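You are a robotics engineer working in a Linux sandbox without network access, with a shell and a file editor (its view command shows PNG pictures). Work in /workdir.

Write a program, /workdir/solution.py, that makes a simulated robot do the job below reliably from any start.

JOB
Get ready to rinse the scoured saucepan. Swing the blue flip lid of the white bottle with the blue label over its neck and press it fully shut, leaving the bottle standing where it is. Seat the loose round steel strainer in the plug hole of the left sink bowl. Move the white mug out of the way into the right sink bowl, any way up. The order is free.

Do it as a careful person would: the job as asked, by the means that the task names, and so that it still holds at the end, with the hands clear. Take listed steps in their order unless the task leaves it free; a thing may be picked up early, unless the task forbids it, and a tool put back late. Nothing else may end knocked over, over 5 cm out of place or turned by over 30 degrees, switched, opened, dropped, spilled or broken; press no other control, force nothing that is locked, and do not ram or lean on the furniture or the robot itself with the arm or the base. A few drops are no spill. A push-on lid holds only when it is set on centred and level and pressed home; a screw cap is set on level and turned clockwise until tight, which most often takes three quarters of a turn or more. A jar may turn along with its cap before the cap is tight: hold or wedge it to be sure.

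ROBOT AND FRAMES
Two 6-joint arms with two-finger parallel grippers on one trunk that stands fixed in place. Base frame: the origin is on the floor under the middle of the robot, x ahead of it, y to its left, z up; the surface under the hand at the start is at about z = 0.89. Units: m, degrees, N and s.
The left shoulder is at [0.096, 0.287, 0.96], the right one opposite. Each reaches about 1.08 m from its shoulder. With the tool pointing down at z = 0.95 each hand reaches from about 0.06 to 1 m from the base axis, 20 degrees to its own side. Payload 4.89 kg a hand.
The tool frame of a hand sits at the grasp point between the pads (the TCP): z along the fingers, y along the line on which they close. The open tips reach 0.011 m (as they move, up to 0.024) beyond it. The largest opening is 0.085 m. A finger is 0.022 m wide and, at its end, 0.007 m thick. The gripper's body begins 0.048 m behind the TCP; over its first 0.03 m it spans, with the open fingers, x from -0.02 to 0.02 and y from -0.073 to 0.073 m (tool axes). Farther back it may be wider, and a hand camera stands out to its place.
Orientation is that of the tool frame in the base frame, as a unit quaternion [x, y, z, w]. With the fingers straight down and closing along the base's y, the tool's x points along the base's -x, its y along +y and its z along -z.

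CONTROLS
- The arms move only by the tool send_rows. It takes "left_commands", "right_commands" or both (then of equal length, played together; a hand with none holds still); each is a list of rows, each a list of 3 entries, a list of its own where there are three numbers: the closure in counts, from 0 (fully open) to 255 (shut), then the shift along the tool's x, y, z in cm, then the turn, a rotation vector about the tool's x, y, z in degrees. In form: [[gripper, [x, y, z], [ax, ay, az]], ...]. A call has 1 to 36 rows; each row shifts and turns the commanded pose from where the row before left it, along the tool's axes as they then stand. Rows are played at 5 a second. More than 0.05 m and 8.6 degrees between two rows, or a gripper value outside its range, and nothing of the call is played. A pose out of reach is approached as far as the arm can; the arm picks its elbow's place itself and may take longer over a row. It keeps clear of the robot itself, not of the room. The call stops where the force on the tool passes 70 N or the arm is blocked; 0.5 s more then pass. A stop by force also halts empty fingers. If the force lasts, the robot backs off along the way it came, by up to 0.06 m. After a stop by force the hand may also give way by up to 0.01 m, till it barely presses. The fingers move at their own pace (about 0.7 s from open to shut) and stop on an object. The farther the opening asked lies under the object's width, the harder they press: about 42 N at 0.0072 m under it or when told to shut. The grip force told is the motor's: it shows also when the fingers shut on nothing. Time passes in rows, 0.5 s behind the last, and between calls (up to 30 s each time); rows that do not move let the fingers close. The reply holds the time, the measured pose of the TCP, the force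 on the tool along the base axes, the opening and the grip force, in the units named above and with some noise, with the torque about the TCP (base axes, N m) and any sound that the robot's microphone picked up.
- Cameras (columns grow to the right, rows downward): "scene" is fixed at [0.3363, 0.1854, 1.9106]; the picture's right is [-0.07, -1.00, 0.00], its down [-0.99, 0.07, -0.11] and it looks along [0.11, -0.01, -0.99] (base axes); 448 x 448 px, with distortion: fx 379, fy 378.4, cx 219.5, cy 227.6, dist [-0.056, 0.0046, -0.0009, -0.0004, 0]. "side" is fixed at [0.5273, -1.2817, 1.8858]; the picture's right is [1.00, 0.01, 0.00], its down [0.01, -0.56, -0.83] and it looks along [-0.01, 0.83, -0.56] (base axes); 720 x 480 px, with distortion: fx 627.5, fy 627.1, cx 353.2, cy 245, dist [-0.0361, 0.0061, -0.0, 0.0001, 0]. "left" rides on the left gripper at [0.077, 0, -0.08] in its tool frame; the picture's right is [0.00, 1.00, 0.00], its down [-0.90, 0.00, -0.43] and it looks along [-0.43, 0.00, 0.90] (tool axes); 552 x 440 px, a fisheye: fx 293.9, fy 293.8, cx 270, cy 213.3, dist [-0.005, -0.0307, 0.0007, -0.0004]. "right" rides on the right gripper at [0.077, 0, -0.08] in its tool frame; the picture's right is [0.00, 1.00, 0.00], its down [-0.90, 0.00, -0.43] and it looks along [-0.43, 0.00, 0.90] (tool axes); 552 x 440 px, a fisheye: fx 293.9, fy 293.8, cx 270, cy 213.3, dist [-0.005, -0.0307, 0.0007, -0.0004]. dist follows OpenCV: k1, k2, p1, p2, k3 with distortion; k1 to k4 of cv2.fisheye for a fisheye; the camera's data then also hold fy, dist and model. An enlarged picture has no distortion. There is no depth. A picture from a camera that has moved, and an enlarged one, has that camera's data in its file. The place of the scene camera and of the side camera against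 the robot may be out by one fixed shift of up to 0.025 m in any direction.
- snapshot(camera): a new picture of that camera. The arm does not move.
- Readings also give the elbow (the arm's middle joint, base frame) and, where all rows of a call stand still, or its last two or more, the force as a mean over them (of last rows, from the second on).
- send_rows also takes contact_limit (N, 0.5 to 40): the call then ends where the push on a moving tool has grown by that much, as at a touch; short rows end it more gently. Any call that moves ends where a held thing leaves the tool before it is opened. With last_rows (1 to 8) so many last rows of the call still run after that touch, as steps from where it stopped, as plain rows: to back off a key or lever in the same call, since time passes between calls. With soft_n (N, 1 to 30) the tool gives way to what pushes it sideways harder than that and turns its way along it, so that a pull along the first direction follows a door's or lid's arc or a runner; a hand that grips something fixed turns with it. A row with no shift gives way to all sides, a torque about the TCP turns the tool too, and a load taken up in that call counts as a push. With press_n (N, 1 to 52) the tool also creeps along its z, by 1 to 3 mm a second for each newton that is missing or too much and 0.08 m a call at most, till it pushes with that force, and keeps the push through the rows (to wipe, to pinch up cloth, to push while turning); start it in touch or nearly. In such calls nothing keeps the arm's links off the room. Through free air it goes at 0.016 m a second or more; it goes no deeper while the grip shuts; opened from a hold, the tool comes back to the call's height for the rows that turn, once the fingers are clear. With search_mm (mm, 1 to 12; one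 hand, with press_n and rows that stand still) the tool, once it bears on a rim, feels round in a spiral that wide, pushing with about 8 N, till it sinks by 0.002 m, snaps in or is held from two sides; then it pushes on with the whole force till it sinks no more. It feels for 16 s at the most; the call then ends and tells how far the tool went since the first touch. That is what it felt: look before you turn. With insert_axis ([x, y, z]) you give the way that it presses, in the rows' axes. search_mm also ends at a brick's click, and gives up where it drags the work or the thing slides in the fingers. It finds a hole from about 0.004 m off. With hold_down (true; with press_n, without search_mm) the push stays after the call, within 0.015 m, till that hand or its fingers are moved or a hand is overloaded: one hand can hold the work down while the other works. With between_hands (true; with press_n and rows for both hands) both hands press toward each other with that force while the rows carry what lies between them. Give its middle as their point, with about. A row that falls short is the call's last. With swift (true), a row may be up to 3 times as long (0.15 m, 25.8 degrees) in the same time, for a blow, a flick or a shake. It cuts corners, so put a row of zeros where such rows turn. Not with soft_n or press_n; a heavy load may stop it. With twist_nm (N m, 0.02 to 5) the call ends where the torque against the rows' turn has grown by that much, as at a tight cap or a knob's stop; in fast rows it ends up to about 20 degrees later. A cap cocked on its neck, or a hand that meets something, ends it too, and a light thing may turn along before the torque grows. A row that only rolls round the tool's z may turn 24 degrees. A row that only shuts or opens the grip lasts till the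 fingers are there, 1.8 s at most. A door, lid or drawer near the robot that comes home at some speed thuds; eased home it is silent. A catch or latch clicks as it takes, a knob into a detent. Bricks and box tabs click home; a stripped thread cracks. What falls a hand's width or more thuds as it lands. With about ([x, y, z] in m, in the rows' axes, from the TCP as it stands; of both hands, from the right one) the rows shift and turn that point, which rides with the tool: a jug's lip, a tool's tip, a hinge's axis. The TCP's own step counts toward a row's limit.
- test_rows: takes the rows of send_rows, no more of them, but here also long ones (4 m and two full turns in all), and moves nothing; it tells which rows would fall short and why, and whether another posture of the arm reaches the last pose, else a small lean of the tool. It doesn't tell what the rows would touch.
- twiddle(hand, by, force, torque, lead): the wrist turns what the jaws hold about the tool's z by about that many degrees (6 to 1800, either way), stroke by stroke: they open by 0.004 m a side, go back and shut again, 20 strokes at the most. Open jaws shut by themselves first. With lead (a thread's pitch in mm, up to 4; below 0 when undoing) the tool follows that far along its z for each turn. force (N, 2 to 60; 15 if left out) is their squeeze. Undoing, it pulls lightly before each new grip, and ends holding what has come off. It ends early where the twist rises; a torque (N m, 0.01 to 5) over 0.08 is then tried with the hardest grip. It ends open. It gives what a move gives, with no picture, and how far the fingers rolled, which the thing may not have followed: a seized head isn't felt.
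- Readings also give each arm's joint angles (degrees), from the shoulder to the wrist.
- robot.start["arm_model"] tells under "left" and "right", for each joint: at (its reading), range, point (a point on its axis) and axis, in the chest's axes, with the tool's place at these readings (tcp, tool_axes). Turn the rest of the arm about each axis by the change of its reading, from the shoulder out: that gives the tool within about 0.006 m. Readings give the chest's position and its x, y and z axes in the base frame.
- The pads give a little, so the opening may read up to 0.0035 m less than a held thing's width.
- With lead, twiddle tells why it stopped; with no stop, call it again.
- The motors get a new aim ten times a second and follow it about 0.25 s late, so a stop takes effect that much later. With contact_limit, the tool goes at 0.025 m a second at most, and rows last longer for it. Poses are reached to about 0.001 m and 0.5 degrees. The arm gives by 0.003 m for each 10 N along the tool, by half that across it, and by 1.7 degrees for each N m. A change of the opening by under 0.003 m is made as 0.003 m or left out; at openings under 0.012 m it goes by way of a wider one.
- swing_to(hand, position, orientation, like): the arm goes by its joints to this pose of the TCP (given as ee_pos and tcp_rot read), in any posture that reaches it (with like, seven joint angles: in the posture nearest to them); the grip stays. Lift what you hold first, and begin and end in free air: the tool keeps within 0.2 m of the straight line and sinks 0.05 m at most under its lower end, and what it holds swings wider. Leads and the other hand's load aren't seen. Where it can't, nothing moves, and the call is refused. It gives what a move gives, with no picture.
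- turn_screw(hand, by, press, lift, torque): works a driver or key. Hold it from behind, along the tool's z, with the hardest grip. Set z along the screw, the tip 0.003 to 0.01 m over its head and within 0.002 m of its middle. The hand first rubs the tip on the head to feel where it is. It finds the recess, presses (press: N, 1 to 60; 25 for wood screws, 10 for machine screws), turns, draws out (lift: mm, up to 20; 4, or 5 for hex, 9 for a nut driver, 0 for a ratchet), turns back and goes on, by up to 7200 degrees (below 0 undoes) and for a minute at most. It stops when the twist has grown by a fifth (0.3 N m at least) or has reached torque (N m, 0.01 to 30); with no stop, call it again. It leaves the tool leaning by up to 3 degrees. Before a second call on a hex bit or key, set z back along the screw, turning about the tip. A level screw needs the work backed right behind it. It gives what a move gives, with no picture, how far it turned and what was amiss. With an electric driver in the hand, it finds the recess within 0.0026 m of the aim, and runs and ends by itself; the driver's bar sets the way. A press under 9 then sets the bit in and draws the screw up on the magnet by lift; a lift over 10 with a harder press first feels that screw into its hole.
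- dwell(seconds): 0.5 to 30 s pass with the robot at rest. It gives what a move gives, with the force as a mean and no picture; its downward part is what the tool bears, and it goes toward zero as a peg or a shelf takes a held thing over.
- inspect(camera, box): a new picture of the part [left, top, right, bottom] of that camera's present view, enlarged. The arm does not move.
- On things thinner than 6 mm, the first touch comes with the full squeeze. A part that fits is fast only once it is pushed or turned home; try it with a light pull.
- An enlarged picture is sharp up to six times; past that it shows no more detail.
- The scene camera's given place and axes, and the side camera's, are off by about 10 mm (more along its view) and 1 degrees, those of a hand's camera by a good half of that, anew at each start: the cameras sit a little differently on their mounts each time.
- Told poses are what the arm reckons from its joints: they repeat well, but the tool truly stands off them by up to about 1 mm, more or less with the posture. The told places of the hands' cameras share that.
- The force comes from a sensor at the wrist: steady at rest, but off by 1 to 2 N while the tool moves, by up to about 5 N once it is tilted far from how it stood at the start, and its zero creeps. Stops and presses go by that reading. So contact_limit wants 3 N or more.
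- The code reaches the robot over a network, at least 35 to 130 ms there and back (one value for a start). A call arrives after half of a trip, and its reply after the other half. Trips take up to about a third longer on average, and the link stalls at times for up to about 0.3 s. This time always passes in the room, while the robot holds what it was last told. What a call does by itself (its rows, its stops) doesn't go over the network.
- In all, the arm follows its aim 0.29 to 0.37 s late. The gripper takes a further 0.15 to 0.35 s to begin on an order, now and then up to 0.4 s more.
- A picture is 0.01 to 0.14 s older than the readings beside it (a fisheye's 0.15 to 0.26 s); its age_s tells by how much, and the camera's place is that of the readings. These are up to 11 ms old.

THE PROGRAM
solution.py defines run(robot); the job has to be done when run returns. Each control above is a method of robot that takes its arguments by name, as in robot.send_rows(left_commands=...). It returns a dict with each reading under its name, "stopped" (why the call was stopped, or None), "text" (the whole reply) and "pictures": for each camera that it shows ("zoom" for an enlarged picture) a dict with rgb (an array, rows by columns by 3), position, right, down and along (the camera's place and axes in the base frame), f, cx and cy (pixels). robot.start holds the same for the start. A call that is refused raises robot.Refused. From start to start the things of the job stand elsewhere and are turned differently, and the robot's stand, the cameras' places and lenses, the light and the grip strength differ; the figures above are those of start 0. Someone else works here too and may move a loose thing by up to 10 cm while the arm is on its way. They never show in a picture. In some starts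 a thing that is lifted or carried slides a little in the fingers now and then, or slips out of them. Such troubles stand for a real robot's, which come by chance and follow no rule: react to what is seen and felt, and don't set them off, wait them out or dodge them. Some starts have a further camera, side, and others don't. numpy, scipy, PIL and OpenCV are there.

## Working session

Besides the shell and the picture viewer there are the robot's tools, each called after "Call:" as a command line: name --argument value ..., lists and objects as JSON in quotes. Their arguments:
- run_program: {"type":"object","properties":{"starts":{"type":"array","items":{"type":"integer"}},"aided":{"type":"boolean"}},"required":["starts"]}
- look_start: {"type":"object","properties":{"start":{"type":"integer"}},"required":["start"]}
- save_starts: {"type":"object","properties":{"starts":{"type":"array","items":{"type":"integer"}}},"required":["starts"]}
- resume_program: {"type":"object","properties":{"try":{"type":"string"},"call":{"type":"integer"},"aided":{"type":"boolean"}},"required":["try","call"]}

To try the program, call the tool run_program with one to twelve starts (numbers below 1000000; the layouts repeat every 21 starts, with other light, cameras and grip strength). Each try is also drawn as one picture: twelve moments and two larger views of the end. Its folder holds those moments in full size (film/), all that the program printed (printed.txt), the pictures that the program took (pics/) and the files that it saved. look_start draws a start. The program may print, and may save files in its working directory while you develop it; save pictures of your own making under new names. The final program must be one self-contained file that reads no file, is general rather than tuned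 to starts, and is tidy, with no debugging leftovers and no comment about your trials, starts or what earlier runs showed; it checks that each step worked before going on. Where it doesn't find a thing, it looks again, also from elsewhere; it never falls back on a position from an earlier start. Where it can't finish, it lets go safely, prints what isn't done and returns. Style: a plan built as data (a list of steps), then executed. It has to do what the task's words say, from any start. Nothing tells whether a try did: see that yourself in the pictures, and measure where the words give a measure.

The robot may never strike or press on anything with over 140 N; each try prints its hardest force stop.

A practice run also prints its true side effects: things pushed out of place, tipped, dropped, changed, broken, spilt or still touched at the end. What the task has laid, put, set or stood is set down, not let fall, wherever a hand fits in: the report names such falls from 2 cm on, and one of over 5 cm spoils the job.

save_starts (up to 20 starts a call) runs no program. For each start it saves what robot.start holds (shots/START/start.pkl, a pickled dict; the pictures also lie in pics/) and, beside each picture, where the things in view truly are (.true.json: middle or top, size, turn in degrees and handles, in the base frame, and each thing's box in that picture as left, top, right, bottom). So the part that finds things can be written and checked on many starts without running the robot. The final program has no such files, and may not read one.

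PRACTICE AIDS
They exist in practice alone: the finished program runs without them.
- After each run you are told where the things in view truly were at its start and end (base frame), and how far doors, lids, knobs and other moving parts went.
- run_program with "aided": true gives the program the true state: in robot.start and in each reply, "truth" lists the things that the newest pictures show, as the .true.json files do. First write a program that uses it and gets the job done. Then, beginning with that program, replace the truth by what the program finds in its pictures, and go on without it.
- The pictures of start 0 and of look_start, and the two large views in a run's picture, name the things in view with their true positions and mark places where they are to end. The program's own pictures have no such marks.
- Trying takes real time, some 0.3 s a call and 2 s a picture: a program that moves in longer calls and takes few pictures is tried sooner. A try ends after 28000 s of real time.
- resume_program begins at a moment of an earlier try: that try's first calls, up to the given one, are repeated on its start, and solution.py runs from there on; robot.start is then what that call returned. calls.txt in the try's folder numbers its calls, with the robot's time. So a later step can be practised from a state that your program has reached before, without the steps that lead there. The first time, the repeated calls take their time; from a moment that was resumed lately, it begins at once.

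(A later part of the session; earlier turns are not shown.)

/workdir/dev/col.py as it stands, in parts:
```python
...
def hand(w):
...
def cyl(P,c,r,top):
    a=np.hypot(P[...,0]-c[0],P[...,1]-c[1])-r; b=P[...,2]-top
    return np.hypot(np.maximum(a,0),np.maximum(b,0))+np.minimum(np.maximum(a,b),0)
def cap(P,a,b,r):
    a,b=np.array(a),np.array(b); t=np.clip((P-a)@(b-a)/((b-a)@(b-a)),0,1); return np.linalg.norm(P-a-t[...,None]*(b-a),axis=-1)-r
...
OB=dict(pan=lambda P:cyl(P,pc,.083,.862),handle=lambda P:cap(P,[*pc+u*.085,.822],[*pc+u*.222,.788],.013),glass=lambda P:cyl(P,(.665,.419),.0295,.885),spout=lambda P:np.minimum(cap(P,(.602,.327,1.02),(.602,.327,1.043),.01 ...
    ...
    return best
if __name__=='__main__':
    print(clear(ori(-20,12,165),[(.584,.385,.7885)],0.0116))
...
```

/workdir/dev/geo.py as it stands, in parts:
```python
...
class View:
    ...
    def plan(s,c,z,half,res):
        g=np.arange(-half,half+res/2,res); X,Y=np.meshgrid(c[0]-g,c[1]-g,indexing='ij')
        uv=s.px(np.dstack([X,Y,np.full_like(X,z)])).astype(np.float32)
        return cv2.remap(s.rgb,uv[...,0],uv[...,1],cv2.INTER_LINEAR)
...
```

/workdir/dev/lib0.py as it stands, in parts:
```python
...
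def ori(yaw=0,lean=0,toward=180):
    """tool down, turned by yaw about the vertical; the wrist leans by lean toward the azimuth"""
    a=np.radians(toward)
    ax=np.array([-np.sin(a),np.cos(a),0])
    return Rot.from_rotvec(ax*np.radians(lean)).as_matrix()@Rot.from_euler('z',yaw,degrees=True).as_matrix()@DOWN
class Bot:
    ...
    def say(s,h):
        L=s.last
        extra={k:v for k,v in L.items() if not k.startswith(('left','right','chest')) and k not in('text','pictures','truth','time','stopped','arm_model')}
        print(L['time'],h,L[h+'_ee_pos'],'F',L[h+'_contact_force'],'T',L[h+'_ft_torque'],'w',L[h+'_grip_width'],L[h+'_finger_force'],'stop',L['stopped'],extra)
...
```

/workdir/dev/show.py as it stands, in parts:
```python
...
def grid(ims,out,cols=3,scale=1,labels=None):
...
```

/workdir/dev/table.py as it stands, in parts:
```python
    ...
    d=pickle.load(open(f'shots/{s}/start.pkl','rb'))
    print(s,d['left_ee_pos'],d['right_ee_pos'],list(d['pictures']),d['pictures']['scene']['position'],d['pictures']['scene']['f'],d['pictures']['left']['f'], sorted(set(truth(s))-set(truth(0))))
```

View /workdir/dev/a.png

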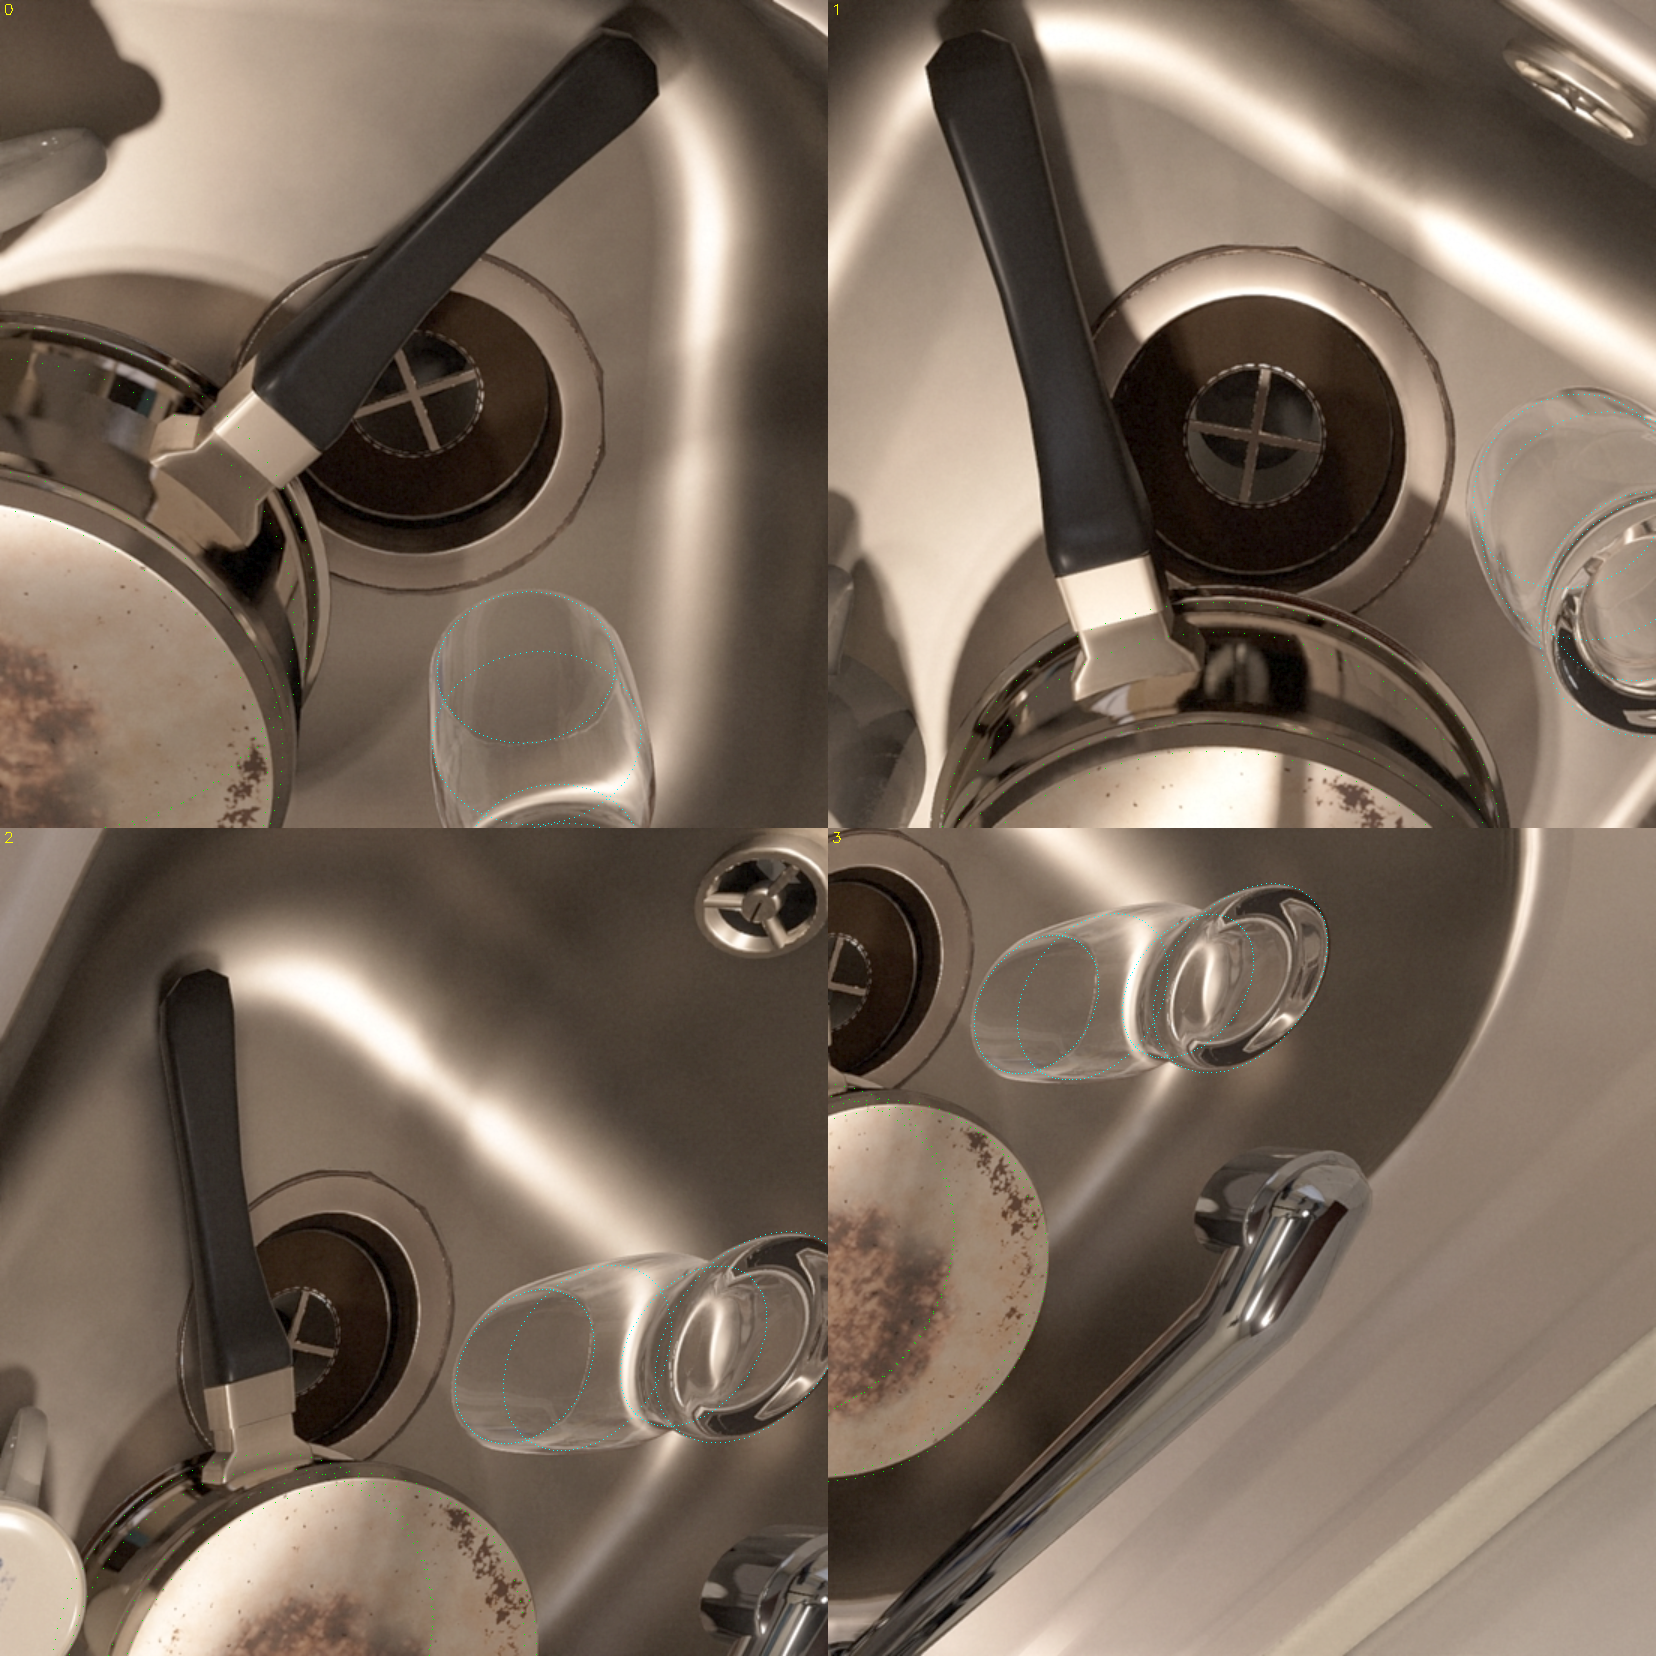

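```bash
cd /workdir; cat > dev/col2.py <<'E'
from col import *
import col
from scipy.optimize import minimize
OB['pan']=lambda P:cyl(P,pc,.080,.862)
OB['glass']=lambda P:np.minimum(cyl(P,(.665,.419),.0295,.84),cyl(P,(.665,.419),.027,.885))
OB['handle']=lambda P:cap(P,[*pc+u*.085,.821],[*pc+u*.222,.788],.0125)
Hh=hand(0.018); ALL=np.concatenate(list(Hh.values()))
def cl(x,up,detail=False):
    R=ori(x[0],x[1],x[2]); ox=np.clip(x[3],-3,3)/1000
    k=np.array([(.584,.385,.768+up),(.584,.385,.795)])
    if detail: return sorted((round(float(f((P-[ox,0,0.0165])@R.T+k[:,None]).min())*1000,1),a,n) for a,P in Hh.items() for n,f in OB.items())[:5]
    W=(ALL-[ox,0,0.0165])@R.T+k[:,None]
    return min(f(W).min() for f in OB.values())
for up in(0,0.008,0.014):
    print('up',up)
    for x0 in([55,10,135,0],[-130,12,150,0],[10,10,110,0],[140,12,100,0],[-40,15,130,0]):
        r=minimize(lambda x:-cl(x,up),x0,method='Nelder-Mead',options=dict(initial_simplex=np.array(x0)+np.r_[np.zeros((1,4)),np.diag([8,4,15,2])],maxfev=300))
        print('  ',r.x.round(0),cl(r.x,up,True))
E
python3 dev/col2.py
```

```text
up 0
   [ 60.  13. 101.   3.] [(10.6, 'finger', 'handle'), (10.6, 'side', 'bowl'), (10.6, 'side', 'glass'), (10.7, 'finger', 'glass'), (12.5, 'finger', 'pan')]
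   [-140.   17.  135.    1.] [(5.6, 'finger', 'handle'), (5.6, 'finger', 'pan'), (6.0, 'cam', 'bowl'), (14.8, 'cam', 'glass'), (15.9, 'palm', 'handle')]
   [ 44.  19. 134.   4.] [(11.8, 'finger', 'handle'), (11.8, 'finger', 'pan'), (11.8, 'side', 'bowl'), (15.4, 'side', 'glass'), (17.2, 'palm', 'handle')]
   [137.  19.  69.   3.] [(2.9, 'finger', 'handle'), (2.9, 'side', 'bowl'), (2.9, 'wrist', 'glass'), (3.2, 'cam', 'glass'), (3.3, 'finger', 'glass')]
   [-43.  15.  80.   3.] [(-2.5, 'cam', 'bowl'), (-2.4, 'finger', 'handle'), (-2.4, 'side', 'glass'), (-0.2, 'finger', 'glass'), (7.8, 'palm', 'glass')]
up 0.008
   [ 44.  18. 131.   4.] [(12.4, 'finger', 'handle'), (12.4, 'finger', 'pan'), (12.4, 'side', 'bowl'), (13.1, 'side', 'glass'), (23.6, 'palm', 'handle')]
   [-136.   16.  141.    1.] [(6.3, 'cam', 'bowl'), (6.3, 'finger', 'handle'), (6.3, 'finger', 'pan'), (19.3, 'palm', 'handle'), (19.5, 'cam', 'glass')]
   [  1.  24. 107.   3.] [(6.6, 'finger', 'bowl'), (6.6, 'finger', 'handle'), (6.6, 'side', 'glass'), (14.5, 'wrist', 'bowl'), (20.2, 'finger', 'pan')]
   [139.  19.  77.   1.] [(6.2, 'finger', 'glass'), (6.2, 'finger', 'handle'), (6.2, 'side', 'bowl'), (6.4, 'cam', 'glass'), (7.8, 'wrist', 'glass')]
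   [-42.  14.  84.   5.] [(1.2, 'finger', 'handle'), (1.3, 'cam', 'bowl'), (1.3, 'finger', 'glass'), (1.3, 'side', 'glass'), (9.8, 'palm', 'glass')]
up 0.014
   [ 43.  18. 132.   3.] [(12.5, 'finger', 'handle'), (12.5, 'side', 'glass'), (12.7, 'finger', 'pan'), (15.1, 'side', 'bowl'), (25.3, 'finger', 'bowl')]
   [-135.   20.  155.   -3.] [(7.7, 'cam', 'bowl'), (7.7, 'finger', 'handle'), (10.8, 'finger', 'pan'), (20.3, 'palm', 'handle'), (27.6, 'cam', 'glass')]
   [ 42.  22. 137.   3.] [(11.2, 'finger', 'handle'), (11.2, 'side', 'bowl'), (17.6, 'finger', 'pan'), (20.9, 'side', 'glass'), (22.7, 'finger', 'bowl')]
   [133.  17.  95.   2.] [(6.7, 'finger', 'glass'), (6.7, 'finger', 'handle'), (6.7, 'side', 'bowl'), (15.9, 'palm', 'glass'), (21.9, 'wrist', 'glass')]
   [-39.  13. 101.  -1.] [(3.9, 'cam', 'bowl'), (3.9, 'finger', 'handle'), (5.2, 'side', 'glass'), (11.7, 'finger', 'glass'), (17.7, 'palm', 'glass')]
```

```bash
cd /workdir; cat > dev/arm.py <<'E'
import sys; sys.path.insert(0,'dev')
from geo import *
AM=pickle.load(open('shots/0/start.pkl','rb'))['arm_model']['left']
def fk(q,M=AM):
    R=np.eye(3); t=np.array([0,0,0.96]); pts=[]; axs=[]
    for a,p,d in zip(M['axis'],M['point'],np.radians(np.array(q)-M['at'])):
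        pts.append(R@p+t); axs.append(R@a); Q=Rot.from_rotvec(np.array(a)*d).as_matrix(); t=t+R@(p-Q@p); R=R@Q
    return R@M['tcp']+t,R@np.array(M['tool_axes']).T,np.array(pts),np.array(axs)
def ik(p,R,q=None):
    q=np.array(AM['at'] if q is None else q,float)
    for i in range(30):
        t,Q,pts,axs=fk(q); e=np.r_[p-t,Rot.from_matrix(R@Q.T).as_rotvec()]
        if abs(e).max()<2e-5: break
        J=np.c_[np.cross(axs,t-pts),axs].T; d=np.degrees(np.linalg.lstsq(J,e,rcond=1e-6)[0]); q+=d*min(1,20/abs(d).max())
    return q,pts,axs
if __name__=='__main__':
    np.set_printoptions(precision=4,suppress=True)
    for e in pickle.load(open('runs/003_start0/log.pkl','rb')):
        if e['tag'] in('L3','L5'):
            s=e['state']; t,R,pts,axs=fk(s['left_joint angles']); print(s['left_ee_pos'],t,s['left_joint angles']); print(pts[3:],axs[4])
    from m1 import V,grid
    ims=[]
    for i,z,c in((20,0.9,(0.55,0.5)),(28,0.9,(0.55,0.5))):
        h=0.2; res=h/300
        im=V[i].plan(c,z,h,res).copy()
        for g in np.arange(-h,h+1e-6,0.04):
            k=int(round((g+h)/res)); cv2.line(im,(k,0),(k,800),(0,160,0),1)
            cv2.putText(im,'%.2f'%(c[1]-g),(k+2,30),0,0.45,(0,255,255),1); cv2.putText(im,'%.2f'%(c[0]-g),(2,k-3),0,0.45,(0,255,255),1)
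        ims.append(im)
    ims.append(cv2.imread('runs/003_start0/film/01_8s.png')[...,::-1])
    grid(ims,'dev/a.png',3)
E
python3 dev/arm.py
```

```text
[0.3317, 0.4276, 0.9958] [0.3318 0.4276 0.996 ] [-51.9, -31.6, 0.0, 132.7, 80.3, 71.9, -136.9]
[[-0.0719  0.2404  1.322 ]
 [ 0.1655  0.5432  1.2465]
 [ 0.2654  0.4648  1.2465]
 [ 0.3267  0.4926  1.1222]] [ 0.787 -0.617 -0.   ]
[0.5805, 0.4008, 1.1103] [0.5804 0.4008 1.111 ] [-12.8, 1.8, 0.0, 92.8, 94.4, 90.0, -147.7]
[[0.0746 0.4161 1.3848]
 [0.4556 0.5027 1.3534]
 [0.4838 0.3789 1.3534]
 [0.5809 0.401  1.2531]] [ 0.2216 -0.9751 -0.    ]
```

View /workdir/dev/a.png

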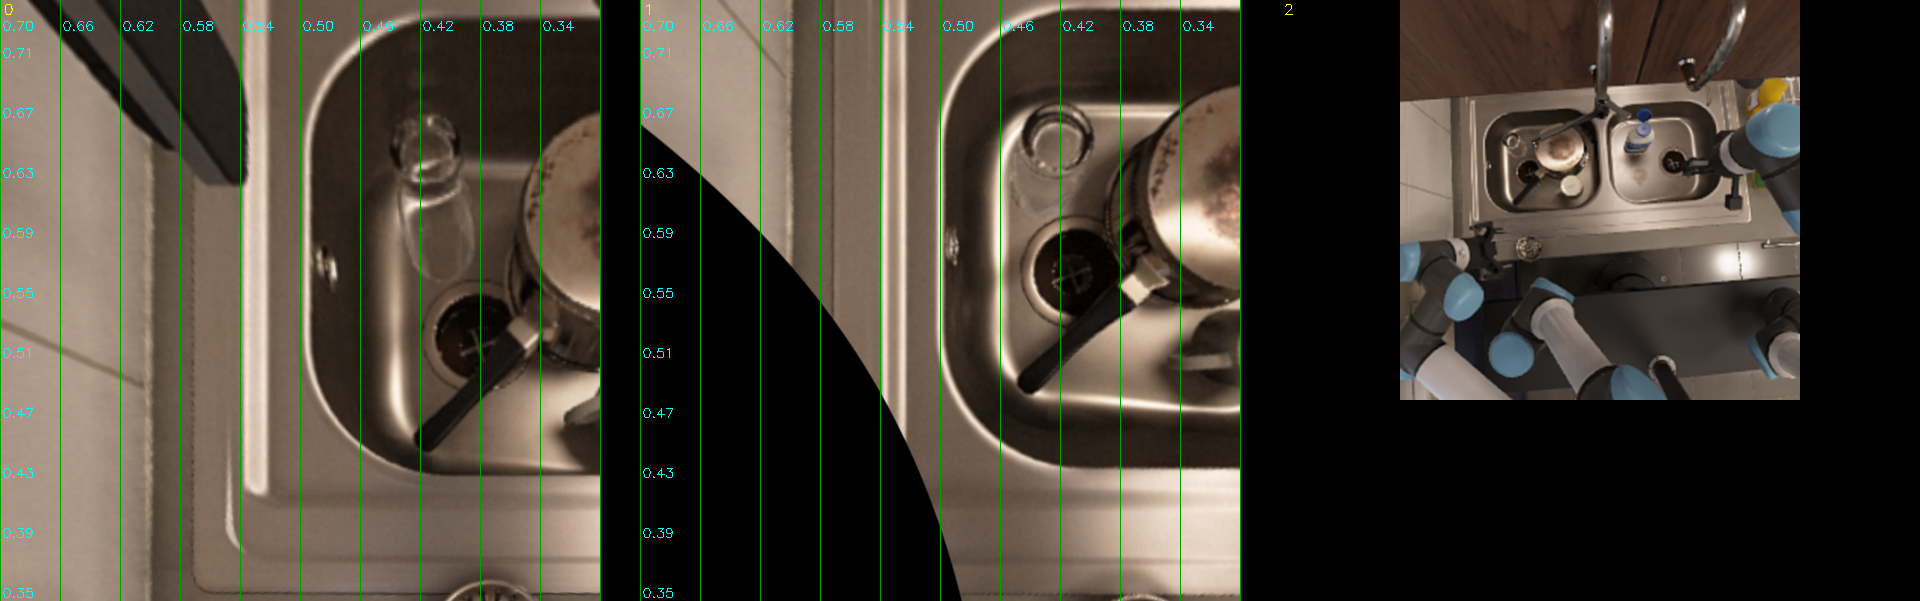

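```bash
cd /workdir; cat > dev/col3.py <<'E'
from col import *
from scipy.optimize import minimize
OB['pan']=lambda P:np.minimum(cyl(P,pc,.080,.862),cyl(P,pc,.0855,.779))
OB['glass']=lambda P:np.minimum(cyl(P,(.665,.419),.0295,.84),cyl(P,(.665,.419),.027,.885))
OB['handle']=lambda P:cap(P,[*pc+u*.085,.821],[*pc+u*.222,.788],.0125)
Hh=hand(0.018); ALL=np.concatenate(list(Hh.values()))
a=np.linspace(0,2*np.pi,36); RIM=np.c_[.037*np.cos(a),.037*np.sin(a),0*a]
def wall(p,R,shift):
    W=p-0.242*R[:,2]+shift; d=W[:2]-[.06,.42]; az=np.arctan2(d[1],d[0])+np.arcsin(.1333/np.hypot(*d)); n=np.array([-np.sin(az),np.cos(az),0])
    a5=np.cross(R[:,2],n); a5/=np.linalg.norm(a5)
    return 0.6+shift[1]-(W-0.1*a5+0.147*n)[1]-0.045
def cl(x,shift,detail=False):
    R=ori(x[0],x[1],x[2]); kt=np.array([0.002,0,0.0165]); off=np.array([x[3],x[4],0])/1000
    Q=Rot.from_rotvec(np.cross([0,0,-1],off)/0.26*x[5]).as_matrix()
    out=[]
    for j,(k,Rk) in enumerate([(np.array([.584,.385,z]),R) for z in(.768,.797)]+[(off+[.584,.385,z],Q@R) for z in(.80,.82,.84,.865,.885,.93)]):
        p=k-Rk@kt; out.append((wall(p,Rk,shift),j,'arm','wall'))
        parts=dict(Hh) if detail else dict(all=ALL)
        if j>1: parts['str']=RIM@R+kt
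        for a,P in parts.items():
            W=P@Rk.T+p
            out+=[(f(W).min(),j,a,n) for n,f in OB.items()]
    return [(round(float(o[0])*1000,1),*o[1:]) for o in sorted(out)[:7]] if detail else min(out)[0]
for shift in([0,0,0],[-.05,0,0],[-.05,.05,0]):
    shift=np.array(shift); print(shift)
    for x0 in([50,14,135,5,20,1],[-135,14,150,5,20,1]):
        r=minimize(lambda x:-cl(x,shift),x0,method='Nelder-Mead',options=dict(initial_simplex=np.array(x0)+np.r_[np.zeros((1,6)),np.diag([8,4,15,6,6,0.5])],maxfev=500))
        print('  ',r.x.round(1),cl(r.x,shift,True))
E
python3 dev/col3.py
```

```text
[0 0 0]
   [ 51.5  15.8 132.    7.5  15.3   1.2] [(8.1, 0, 'finger', 'handle'), (8.1, 0, 'finger', 'pan'), (8.1, 3, 'str', 'handle'), (8.2, 0, 'arm', 'wall'), (8.2, 1, 'arm', 'wall'), (9.6, 2, 'str', 'glass'), (9.6, 3, 'str', 'glass')]
   [-141.7   16.4  127.2    8.8   22.7    1.9] [(6.0, 0, 'finger', 'pan'), (6.0, 0, 'finger', 'handle'), (6.0, 0, 'arm', 'wall'), (6.0, 1, 'arm', 'wall'), (6.0, 0, 'cam', 'bowl'), (6.7, 2, 'str', 'glass'), (6.7, 3, 'str', 'glass')]
[-0.05  0.    0.  ]
   [ 49.2  17.1 129.3   6.7  18.1   1.2] [(9.6, 0, 'finger', 'handle'), (9.6, 3, 'str', 'handle'), (9.6, 2, 'side', 'bowl'), (9.6, 0, 'arm', 'wall'), (9.6, 1, 'arm', 'wall'), (9.6, 2, 'str', 'glass'), (9.6, 3, 'str', 'glass')]
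   [-144.3   16.3  119.1    4.4   32.2    2.5] [(6.6, 0, 'cam', 'bowl'), (6.6, 0, 'finger', 'handle'), (6.6, 0, 'finger', 'pan'), (6.6, 0, 'cam', 'glass'), (7.0, 0, 'arm', 'wall'), (7.0, 1, 'arm', 'wall'), (10.2, 2, 'str', 'glass')]
[-0.05  0.05  0.  ]
   [ 50.5  16.5 124.8   5.1  20.2   1.4] [(9.9, 0, 'finger', 'pan'), (9.9, 2, 'side', 'bowl'), (9.9, 3, 'str', 'handle'), (9.9, 0, 'finger', 'handle'), (10.7, 2, 'str', 'glass'), (10.7, 3, 'str', 'glass'), (10.8, 4, 'str', 'glass')]
   [-144.3   16.3  119.1    2.3   34.6    2.7] [(6.6, 0, 'finger', 'handle'), (6.6, 0, 'finger', 'pan'), (6.6, 0, 'cam', 'bowl'), (6.6, 0, 'cam', 'glass'), (9.2, 7, 'finger', 'spout'), (11.0, 1, 'cam', 'glass'), (12.2, 2, 'str', 'glass')]
```

```bash
cd /workdir && ls . dev runs shots && cat dev/lib0.py && cat dev/e6.py
```

```text
.:
dev
pics
runs
shots
solution.py
start0

dev:
a.png
arm.py
b.png
c.png
cal1.py
col.py
col2.py
col3.py
d.png
e1.py
e2.py
e3.py
e4.py
e5.py
e6.py
geo.py
lib0.py
m0.npy
m1.py
m2.py
mont.py
show.py
table.py

runs:
003_start0
004_start0
005_start0
006_start0
007_start0
008_start0
009_start0
009_start1
009_start2
009_start3

shots:
0
1
10
11
12
13
14
15
16
17
18
19
2
20
21
22
23
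3
4
5
6
7
8
9
import numpy as np, cv2, pickle
from scipy.spatial.transform import Rotation as Rot
DOWN=np.diag([-1.,1.,-1.])
def ori(yaw=0,lean=0,toward=180):
    """tool down, turned by yaw about the vertical; the wrist leans by lean toward the azimuth"""
    a=np.radians(toward)
    ax=np.array([-np.sin(a),np.cos(a),0])
    return Rot.from_rotvec(ax*np.radians(lean)).as_matrix()@Rot.from_euler('z',yaw,degrees=True).as_matrix()@DOWN
class Bot:
    def __init__(s,robot):
        s.r=robot; s.last=robot.start; s.log=[]
        s.grip={h:(0 if s.last[h+'_grip_width']>0.083 else 255) for h in('left','right')}
    def pose(s,h):
        return np.array(s.last[h+'_ee_pos']),Rot.from_quat(s.last[h+'_tcp_rot']).as_matrix()
    def rows(s,h,way,grip=None,step=0.03,turn=7):
        p,R=s.pose(h); out=[]
        if grip is not None: s.grip[h]=grip
        for q,Q in way:
            q=p if q is None else np.array(q,float); Q=R if Q is None else Q
            rv=Rot.from_matrix(R.T@Q).as_rotvec()
            n=max(1,int(np.ceil(max(np.linalg.norm(q-p)/step,np.degrees(np.linalg.norm(rv))/turn))))
            for i in range(n):
                Ri=R@Rot.from_rotvec(rv*i/n).as_matrix()
                out.append([int(s.grip[h]),(Ri.T@(q-p)/n*100).tolist(),np.degrees(rv/n).tolist()])
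            p,R=q,Q
        return out
    def send(s,h,rows,say=True,**kw):
        for i in range(0,len(rows),36):
            s.last=s.r.send_rows(**{h+'_commands':rows[i:i+36]},**kw)
            if s.last['stopped']: break
        if say: s.say(h)
        return s.last
    def say(s,h):
        L=s.last
        extra={k:v for k,v in L.items() if not k.startswith(('left','right','chest')) and k not in('text','pictures','truth','time','stopped','arm_model')}
        print(L['time'],h,L[h+'_ee_pos'],'F',L[h+'_contact_force'],'T',L[h+'_ft_torque'],'w',L[h+'_grip_width'],L[h+'_finger_force'],'stop',L['stopped'],extra)
    def go(s,h,p=None,R=None,grip=None,step=0.03,turn=7,**kw):
        p0,R0=s.pose(h); way=[(p,R)]
        if R is not None:
            y0,y1=[np.degrees(np.arctan2(-M[1,0],-M[0,0])) for M in(R0,R)]
            if abs(y1-y0)>150: way=[((p0+(p0 if p is None else np.array(p)))/2,ori((y0+y1)/2))]+way
        r=s.send(h,s.rows(h,way,grip,step,turn),**kw)
        if p is not None and not r['stopped'] and np.linalg.norm(s.pose(h)[0]-p)>0.004: print('   SHORT',np.round(s.pose(h)[0]-p,3))
        return r
    def jaws(s,h,g,n=2):
        s.grip[h]=g
        return s.send(h,[[int(g),[0,0,0],[0,0,0]]]*n)
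    def snap(s,c,tag=''):
        r=s.r.snapshot(camera=c); return s.keep(r,c,c,tag)
    def zoom(s,c,box,tag=''):
        r=s.r.inspect(camera=c,box=[int(v) for v in box]); return s.keep(r,'zoom',c,tag)
    def zoom_at(s,c,P,half,tag=''):
        if c in('left','right'):
            p,R=s.pose(c); pic=dict(s.r.start['pictures'][c]) if c in s.r.start['pictures'] else dict(f=293.9,fy=293.8,cx=270,cy=213.3,dist=[-0.005, -0.0307, 0.0007, -0.0004],model='fisheye')
            pic.update(position=p+R@[0.077,0,-0.08],right=R@[0,1,0],down=R@[-.903,0,-.43],along=R@[-.43,0,.903])
        else: pic=s.r.start['pictures'].get(c) or s.snap(c)
        u,v=project(pic,np.array([P]))[0]
        W,H=(552,440) if c in('left','right') else pic['rgb'].shape[1::-1]
        u=np.clip(u,half,W-half-1); v=np.clip(v,half,H-half-1)
        return s.zoom(c,[u-half,v-half,u+half,v+half],tag)
    def keep(s,r,k,c,tag):
        pic=r['pictures'][k]
        s.log.append(dict(tag=tag,cam=c,pic=pic,state={a:b for a,b in s.last.items() if a not in('pictures','text')},reply={a:b for a,b in r.items() if a not in('pictures',)}))
        return pic
    def save(s): pickle.dump(s.log,open('log.pkl','wb'))
def project(pic,P):
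    d=(np.asarray(P,float)-pic['position'])@np.array([pic['right'],pic['down'],pic['along']]).T
    m=pic.get('model'); k=pic.get('dist')
    if m=='fisheye':
        r=np.hypot(d[...,0],d[...,1])+1e-12; t=np.arctan2(r,d[...,2])
        td=t*(1+k[0]*t**2+k[1]*t**4+k[2]*t**6+k[3]*t**8); x=d[...,0]/r*td; y=d[...,1]/r*td
    else:
        x=d[...,0]/d[...,2]; y=d[...,1]/d[...,2]
        if m=='radial':
            r2=x*x+y*y; g=1+k[0]*r2+k[1]*r2**2+k[4]*r2**3
            x,y=x*g+2*k[2]*x*y+k[3]*(r2+2*x*x),y*g+k[2]*(r2+2*y*y)+2*k[3]*x*y
    return np.stack([pic['cx']+pic['f']*x,pic['cy']+pic.get('fy',pic['f'])*y],-1)
def T(r,name):
    for t in r.get('truth',[]):
        if t['name']==name: return t
def tell(r,*names):
    for n in names:
        t=T(r,n)
        print('   ',n,{k:t[k] for k in('centre','now','tilt','yaw','pivot','foot_top_z') if k in t} if t else None)
NAMES=['cream cleaner','mug','sink strainer','saucepan','drinking glass']
class B2(Bot):
    seen={}; tag=''
    def say(s,h):
        L=s.last; out=[]
        for n in NAMES:
            t=T(L,n)
            if not t: continue
            cur=np.r_[t['centre'],t['yaw']/1000,t['tilt']/1000]
            if n in s.seen and np.abs(cur-s.seen[n]).max()>0.0025: out.append(f"{n} {t['centre']} y{t['yaw']:.0f} t{t['tilt']} rel{np.round((cur[:3]-L[h+'_ee_pos'])*1000).astype(int)}")
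            s.seen[n]=cur
        if out or L['stopped'] or 'heard' in L: print(L['time'],s.tag,np.round(L[h+'_ee_pos'],3),'w',L[h+'_grip_width'],'Fz',L[h+'_contact_force'][2],(L['stopped'] or '')[28:52],L.get('heard',''),*out)
def run(robot):
    b=B2(robot); h='left'; b.say(h)
    b.tag='park'
    p=b.pose('right')[0]; b.go('right',[min(p[0],0.40),p[1],1.15]); b.go('right',[0.33,-0.50,1.15],ori())
    p=b.pose(h)[0]; b.go(h,[p[0],p[1],1.15]); b.go(h,[0.36,0.28,1.15]); b.last=robot.dwell(seconds=0.5)
    S=robot.snapshot(camera='left'); b.last=robot.dwell(seconds=0.5); b.say(h)
    print('missing',[n for n in NAMES if not T(S,n)])
    H=np.array(T(S,'right sink bowl')['top'])+[-0.010,0.436,0]
    b.tag='lid'
    piv=np.array(T(S,'cream cleaner flip lid')['pivot'])
    R=ori(90); tip=np.array([0,0,0.024])
    b.go(h,piv+[0.055,-0.002,0.10]+tip,R,grip=255)
    piv=np.array(T(b.last,'cream cleaner flip lid')['pivot'])
    b.go(h,piv+[0.055,-0.002,0.012]+tip,R)
    way=[]
    for a in range(35,156,4):
        c=0.0424*np.array([np.cos(np.radians(a)),0,np.sin(np.radians(a))])
        way.append((piv+c+[0.007,-0.002,-0.012+max(0,a-90)/90*0.012]+tip,R))
    r=b.send(h,b.rows(h,way,step=0.004))
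    b.go(h,piv+[-0.024,0,0.018]+tip)
    r=b.go(h,piv+[-0.024,0,0.005]+tip,step=0.001,contact_limit=3)
    for f in(10,20,30,40,50):
        r=b.send(h,[[255,[0,0,0],[0,0,0]]]*5,press_n=f)
        if 'heard' in r: break
    r=b.go(h,b.pose(h)[0]+[0,0,0.1])
    for k in range(4):
        b.tag='mug go'; t=T(b.last,'mug')
        if t['tilt']<170: print('mug tipped'); break
        def mug():
            t=T(b.last,'mug'); a=np.radians(t['yaw']); return np.array(t['centre'])+[-0.0165*np.cos(a),-0.0165*np.sin(a),0.0405]
        R=ori((t['yaw']-36)%180-90)
        b.go(h,[*mug()[:2],1.10],R,grip=0)
        b.go(h,mug()+[0,0,0.10],R)
        b.go(h,mug()+[0,0,0.04],R); M=mug()
        b.go(h,M+[0,0,0.02],R)
        r=b.go(h,M+[0,0,-0.022],R,contact_limit=4)
        if r['stopped']: b.go(h,M+[0,0,0.2],R); continue
        b.tag='mug carry'
        r=b.jaws(h,255,3)
        D=H+[-0.059,-0.405,0.081]
        for q in(M+[0,0,0.02],M+[0,0,0.12],D+[0,0,0.12],D+[0,0,0]):
            r=b.go(h,q,R,step=0.015)
            if r['left_grip_width']<0.05 or r['stopped']: break
        else:
            r=b.go(h,D+[0,0,-0.03],R,step=0.002,contact_limit=4)
            b.jaws(h,0,3); b.go(h,D+[0,0,0.2],R); break
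        b.go(h,[*b.pose(h)[0][:2],1.1],R,grip=0)
    for k in range(4):
        b.tag='str go'
        if T(b.last,'sink strainer')['tilt']>15: print('strainer tipped'); break
        def knob(): return np.array(T(b.last,'sink strainer')['handles'][0])+[0,0,0.0025]
        R=ori(-20,12,165); tp=R[:,2]*0.024
        b.go(h,knob()+[0,0,0.12],R,grip=180)
        b.go(h,knob()-tp+[0,0,0.03],R); K=knob()
        b.go(h,K-tp+[0,0,0.01],R)
        r=b.go(h,K+[0,0,-0.010]-tp,R,step=0.002,contact_limit=3)
        b.tag='str carry'
        r=b.jaws(h,255,3); off=b.pose(h)[0]-K+[0,0,0.0185]
        E=H+[0,0.028,0]+off
        for q in(K+off+[0,0,0.02],[E[0]-0.04,E[1],0.975],[E[0],E[1],0.95],E+[0,0,0.05],E+[0,0,0.005],H+off+[0,0,0.005]):
            r=b.go(h,q,R,step=0.012)
            if r['left_grip_width']<0.004 or r['stopped']: break
        else:
            r=b.go(h,H+off+[0,0,-0.035],R,step=0.002,contact_limit=4)
            b.jaws(h,180,3); b.go(h,E+[0,-0.015,0.08],R,step=0.01); b.go(h,E+[0,-0.01,0.15],R);  b.go(h,[0.45,0.38,1.1],R); break
        b.go(h,[*b.pose(h)[0][:2],1.1],R,grip=180)
    for n in NAMES: print('END',n,(s:=T(b.last,n)) and (s['centre'],s['yaw'],s['tilt'],s['foot_top_z']))
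```

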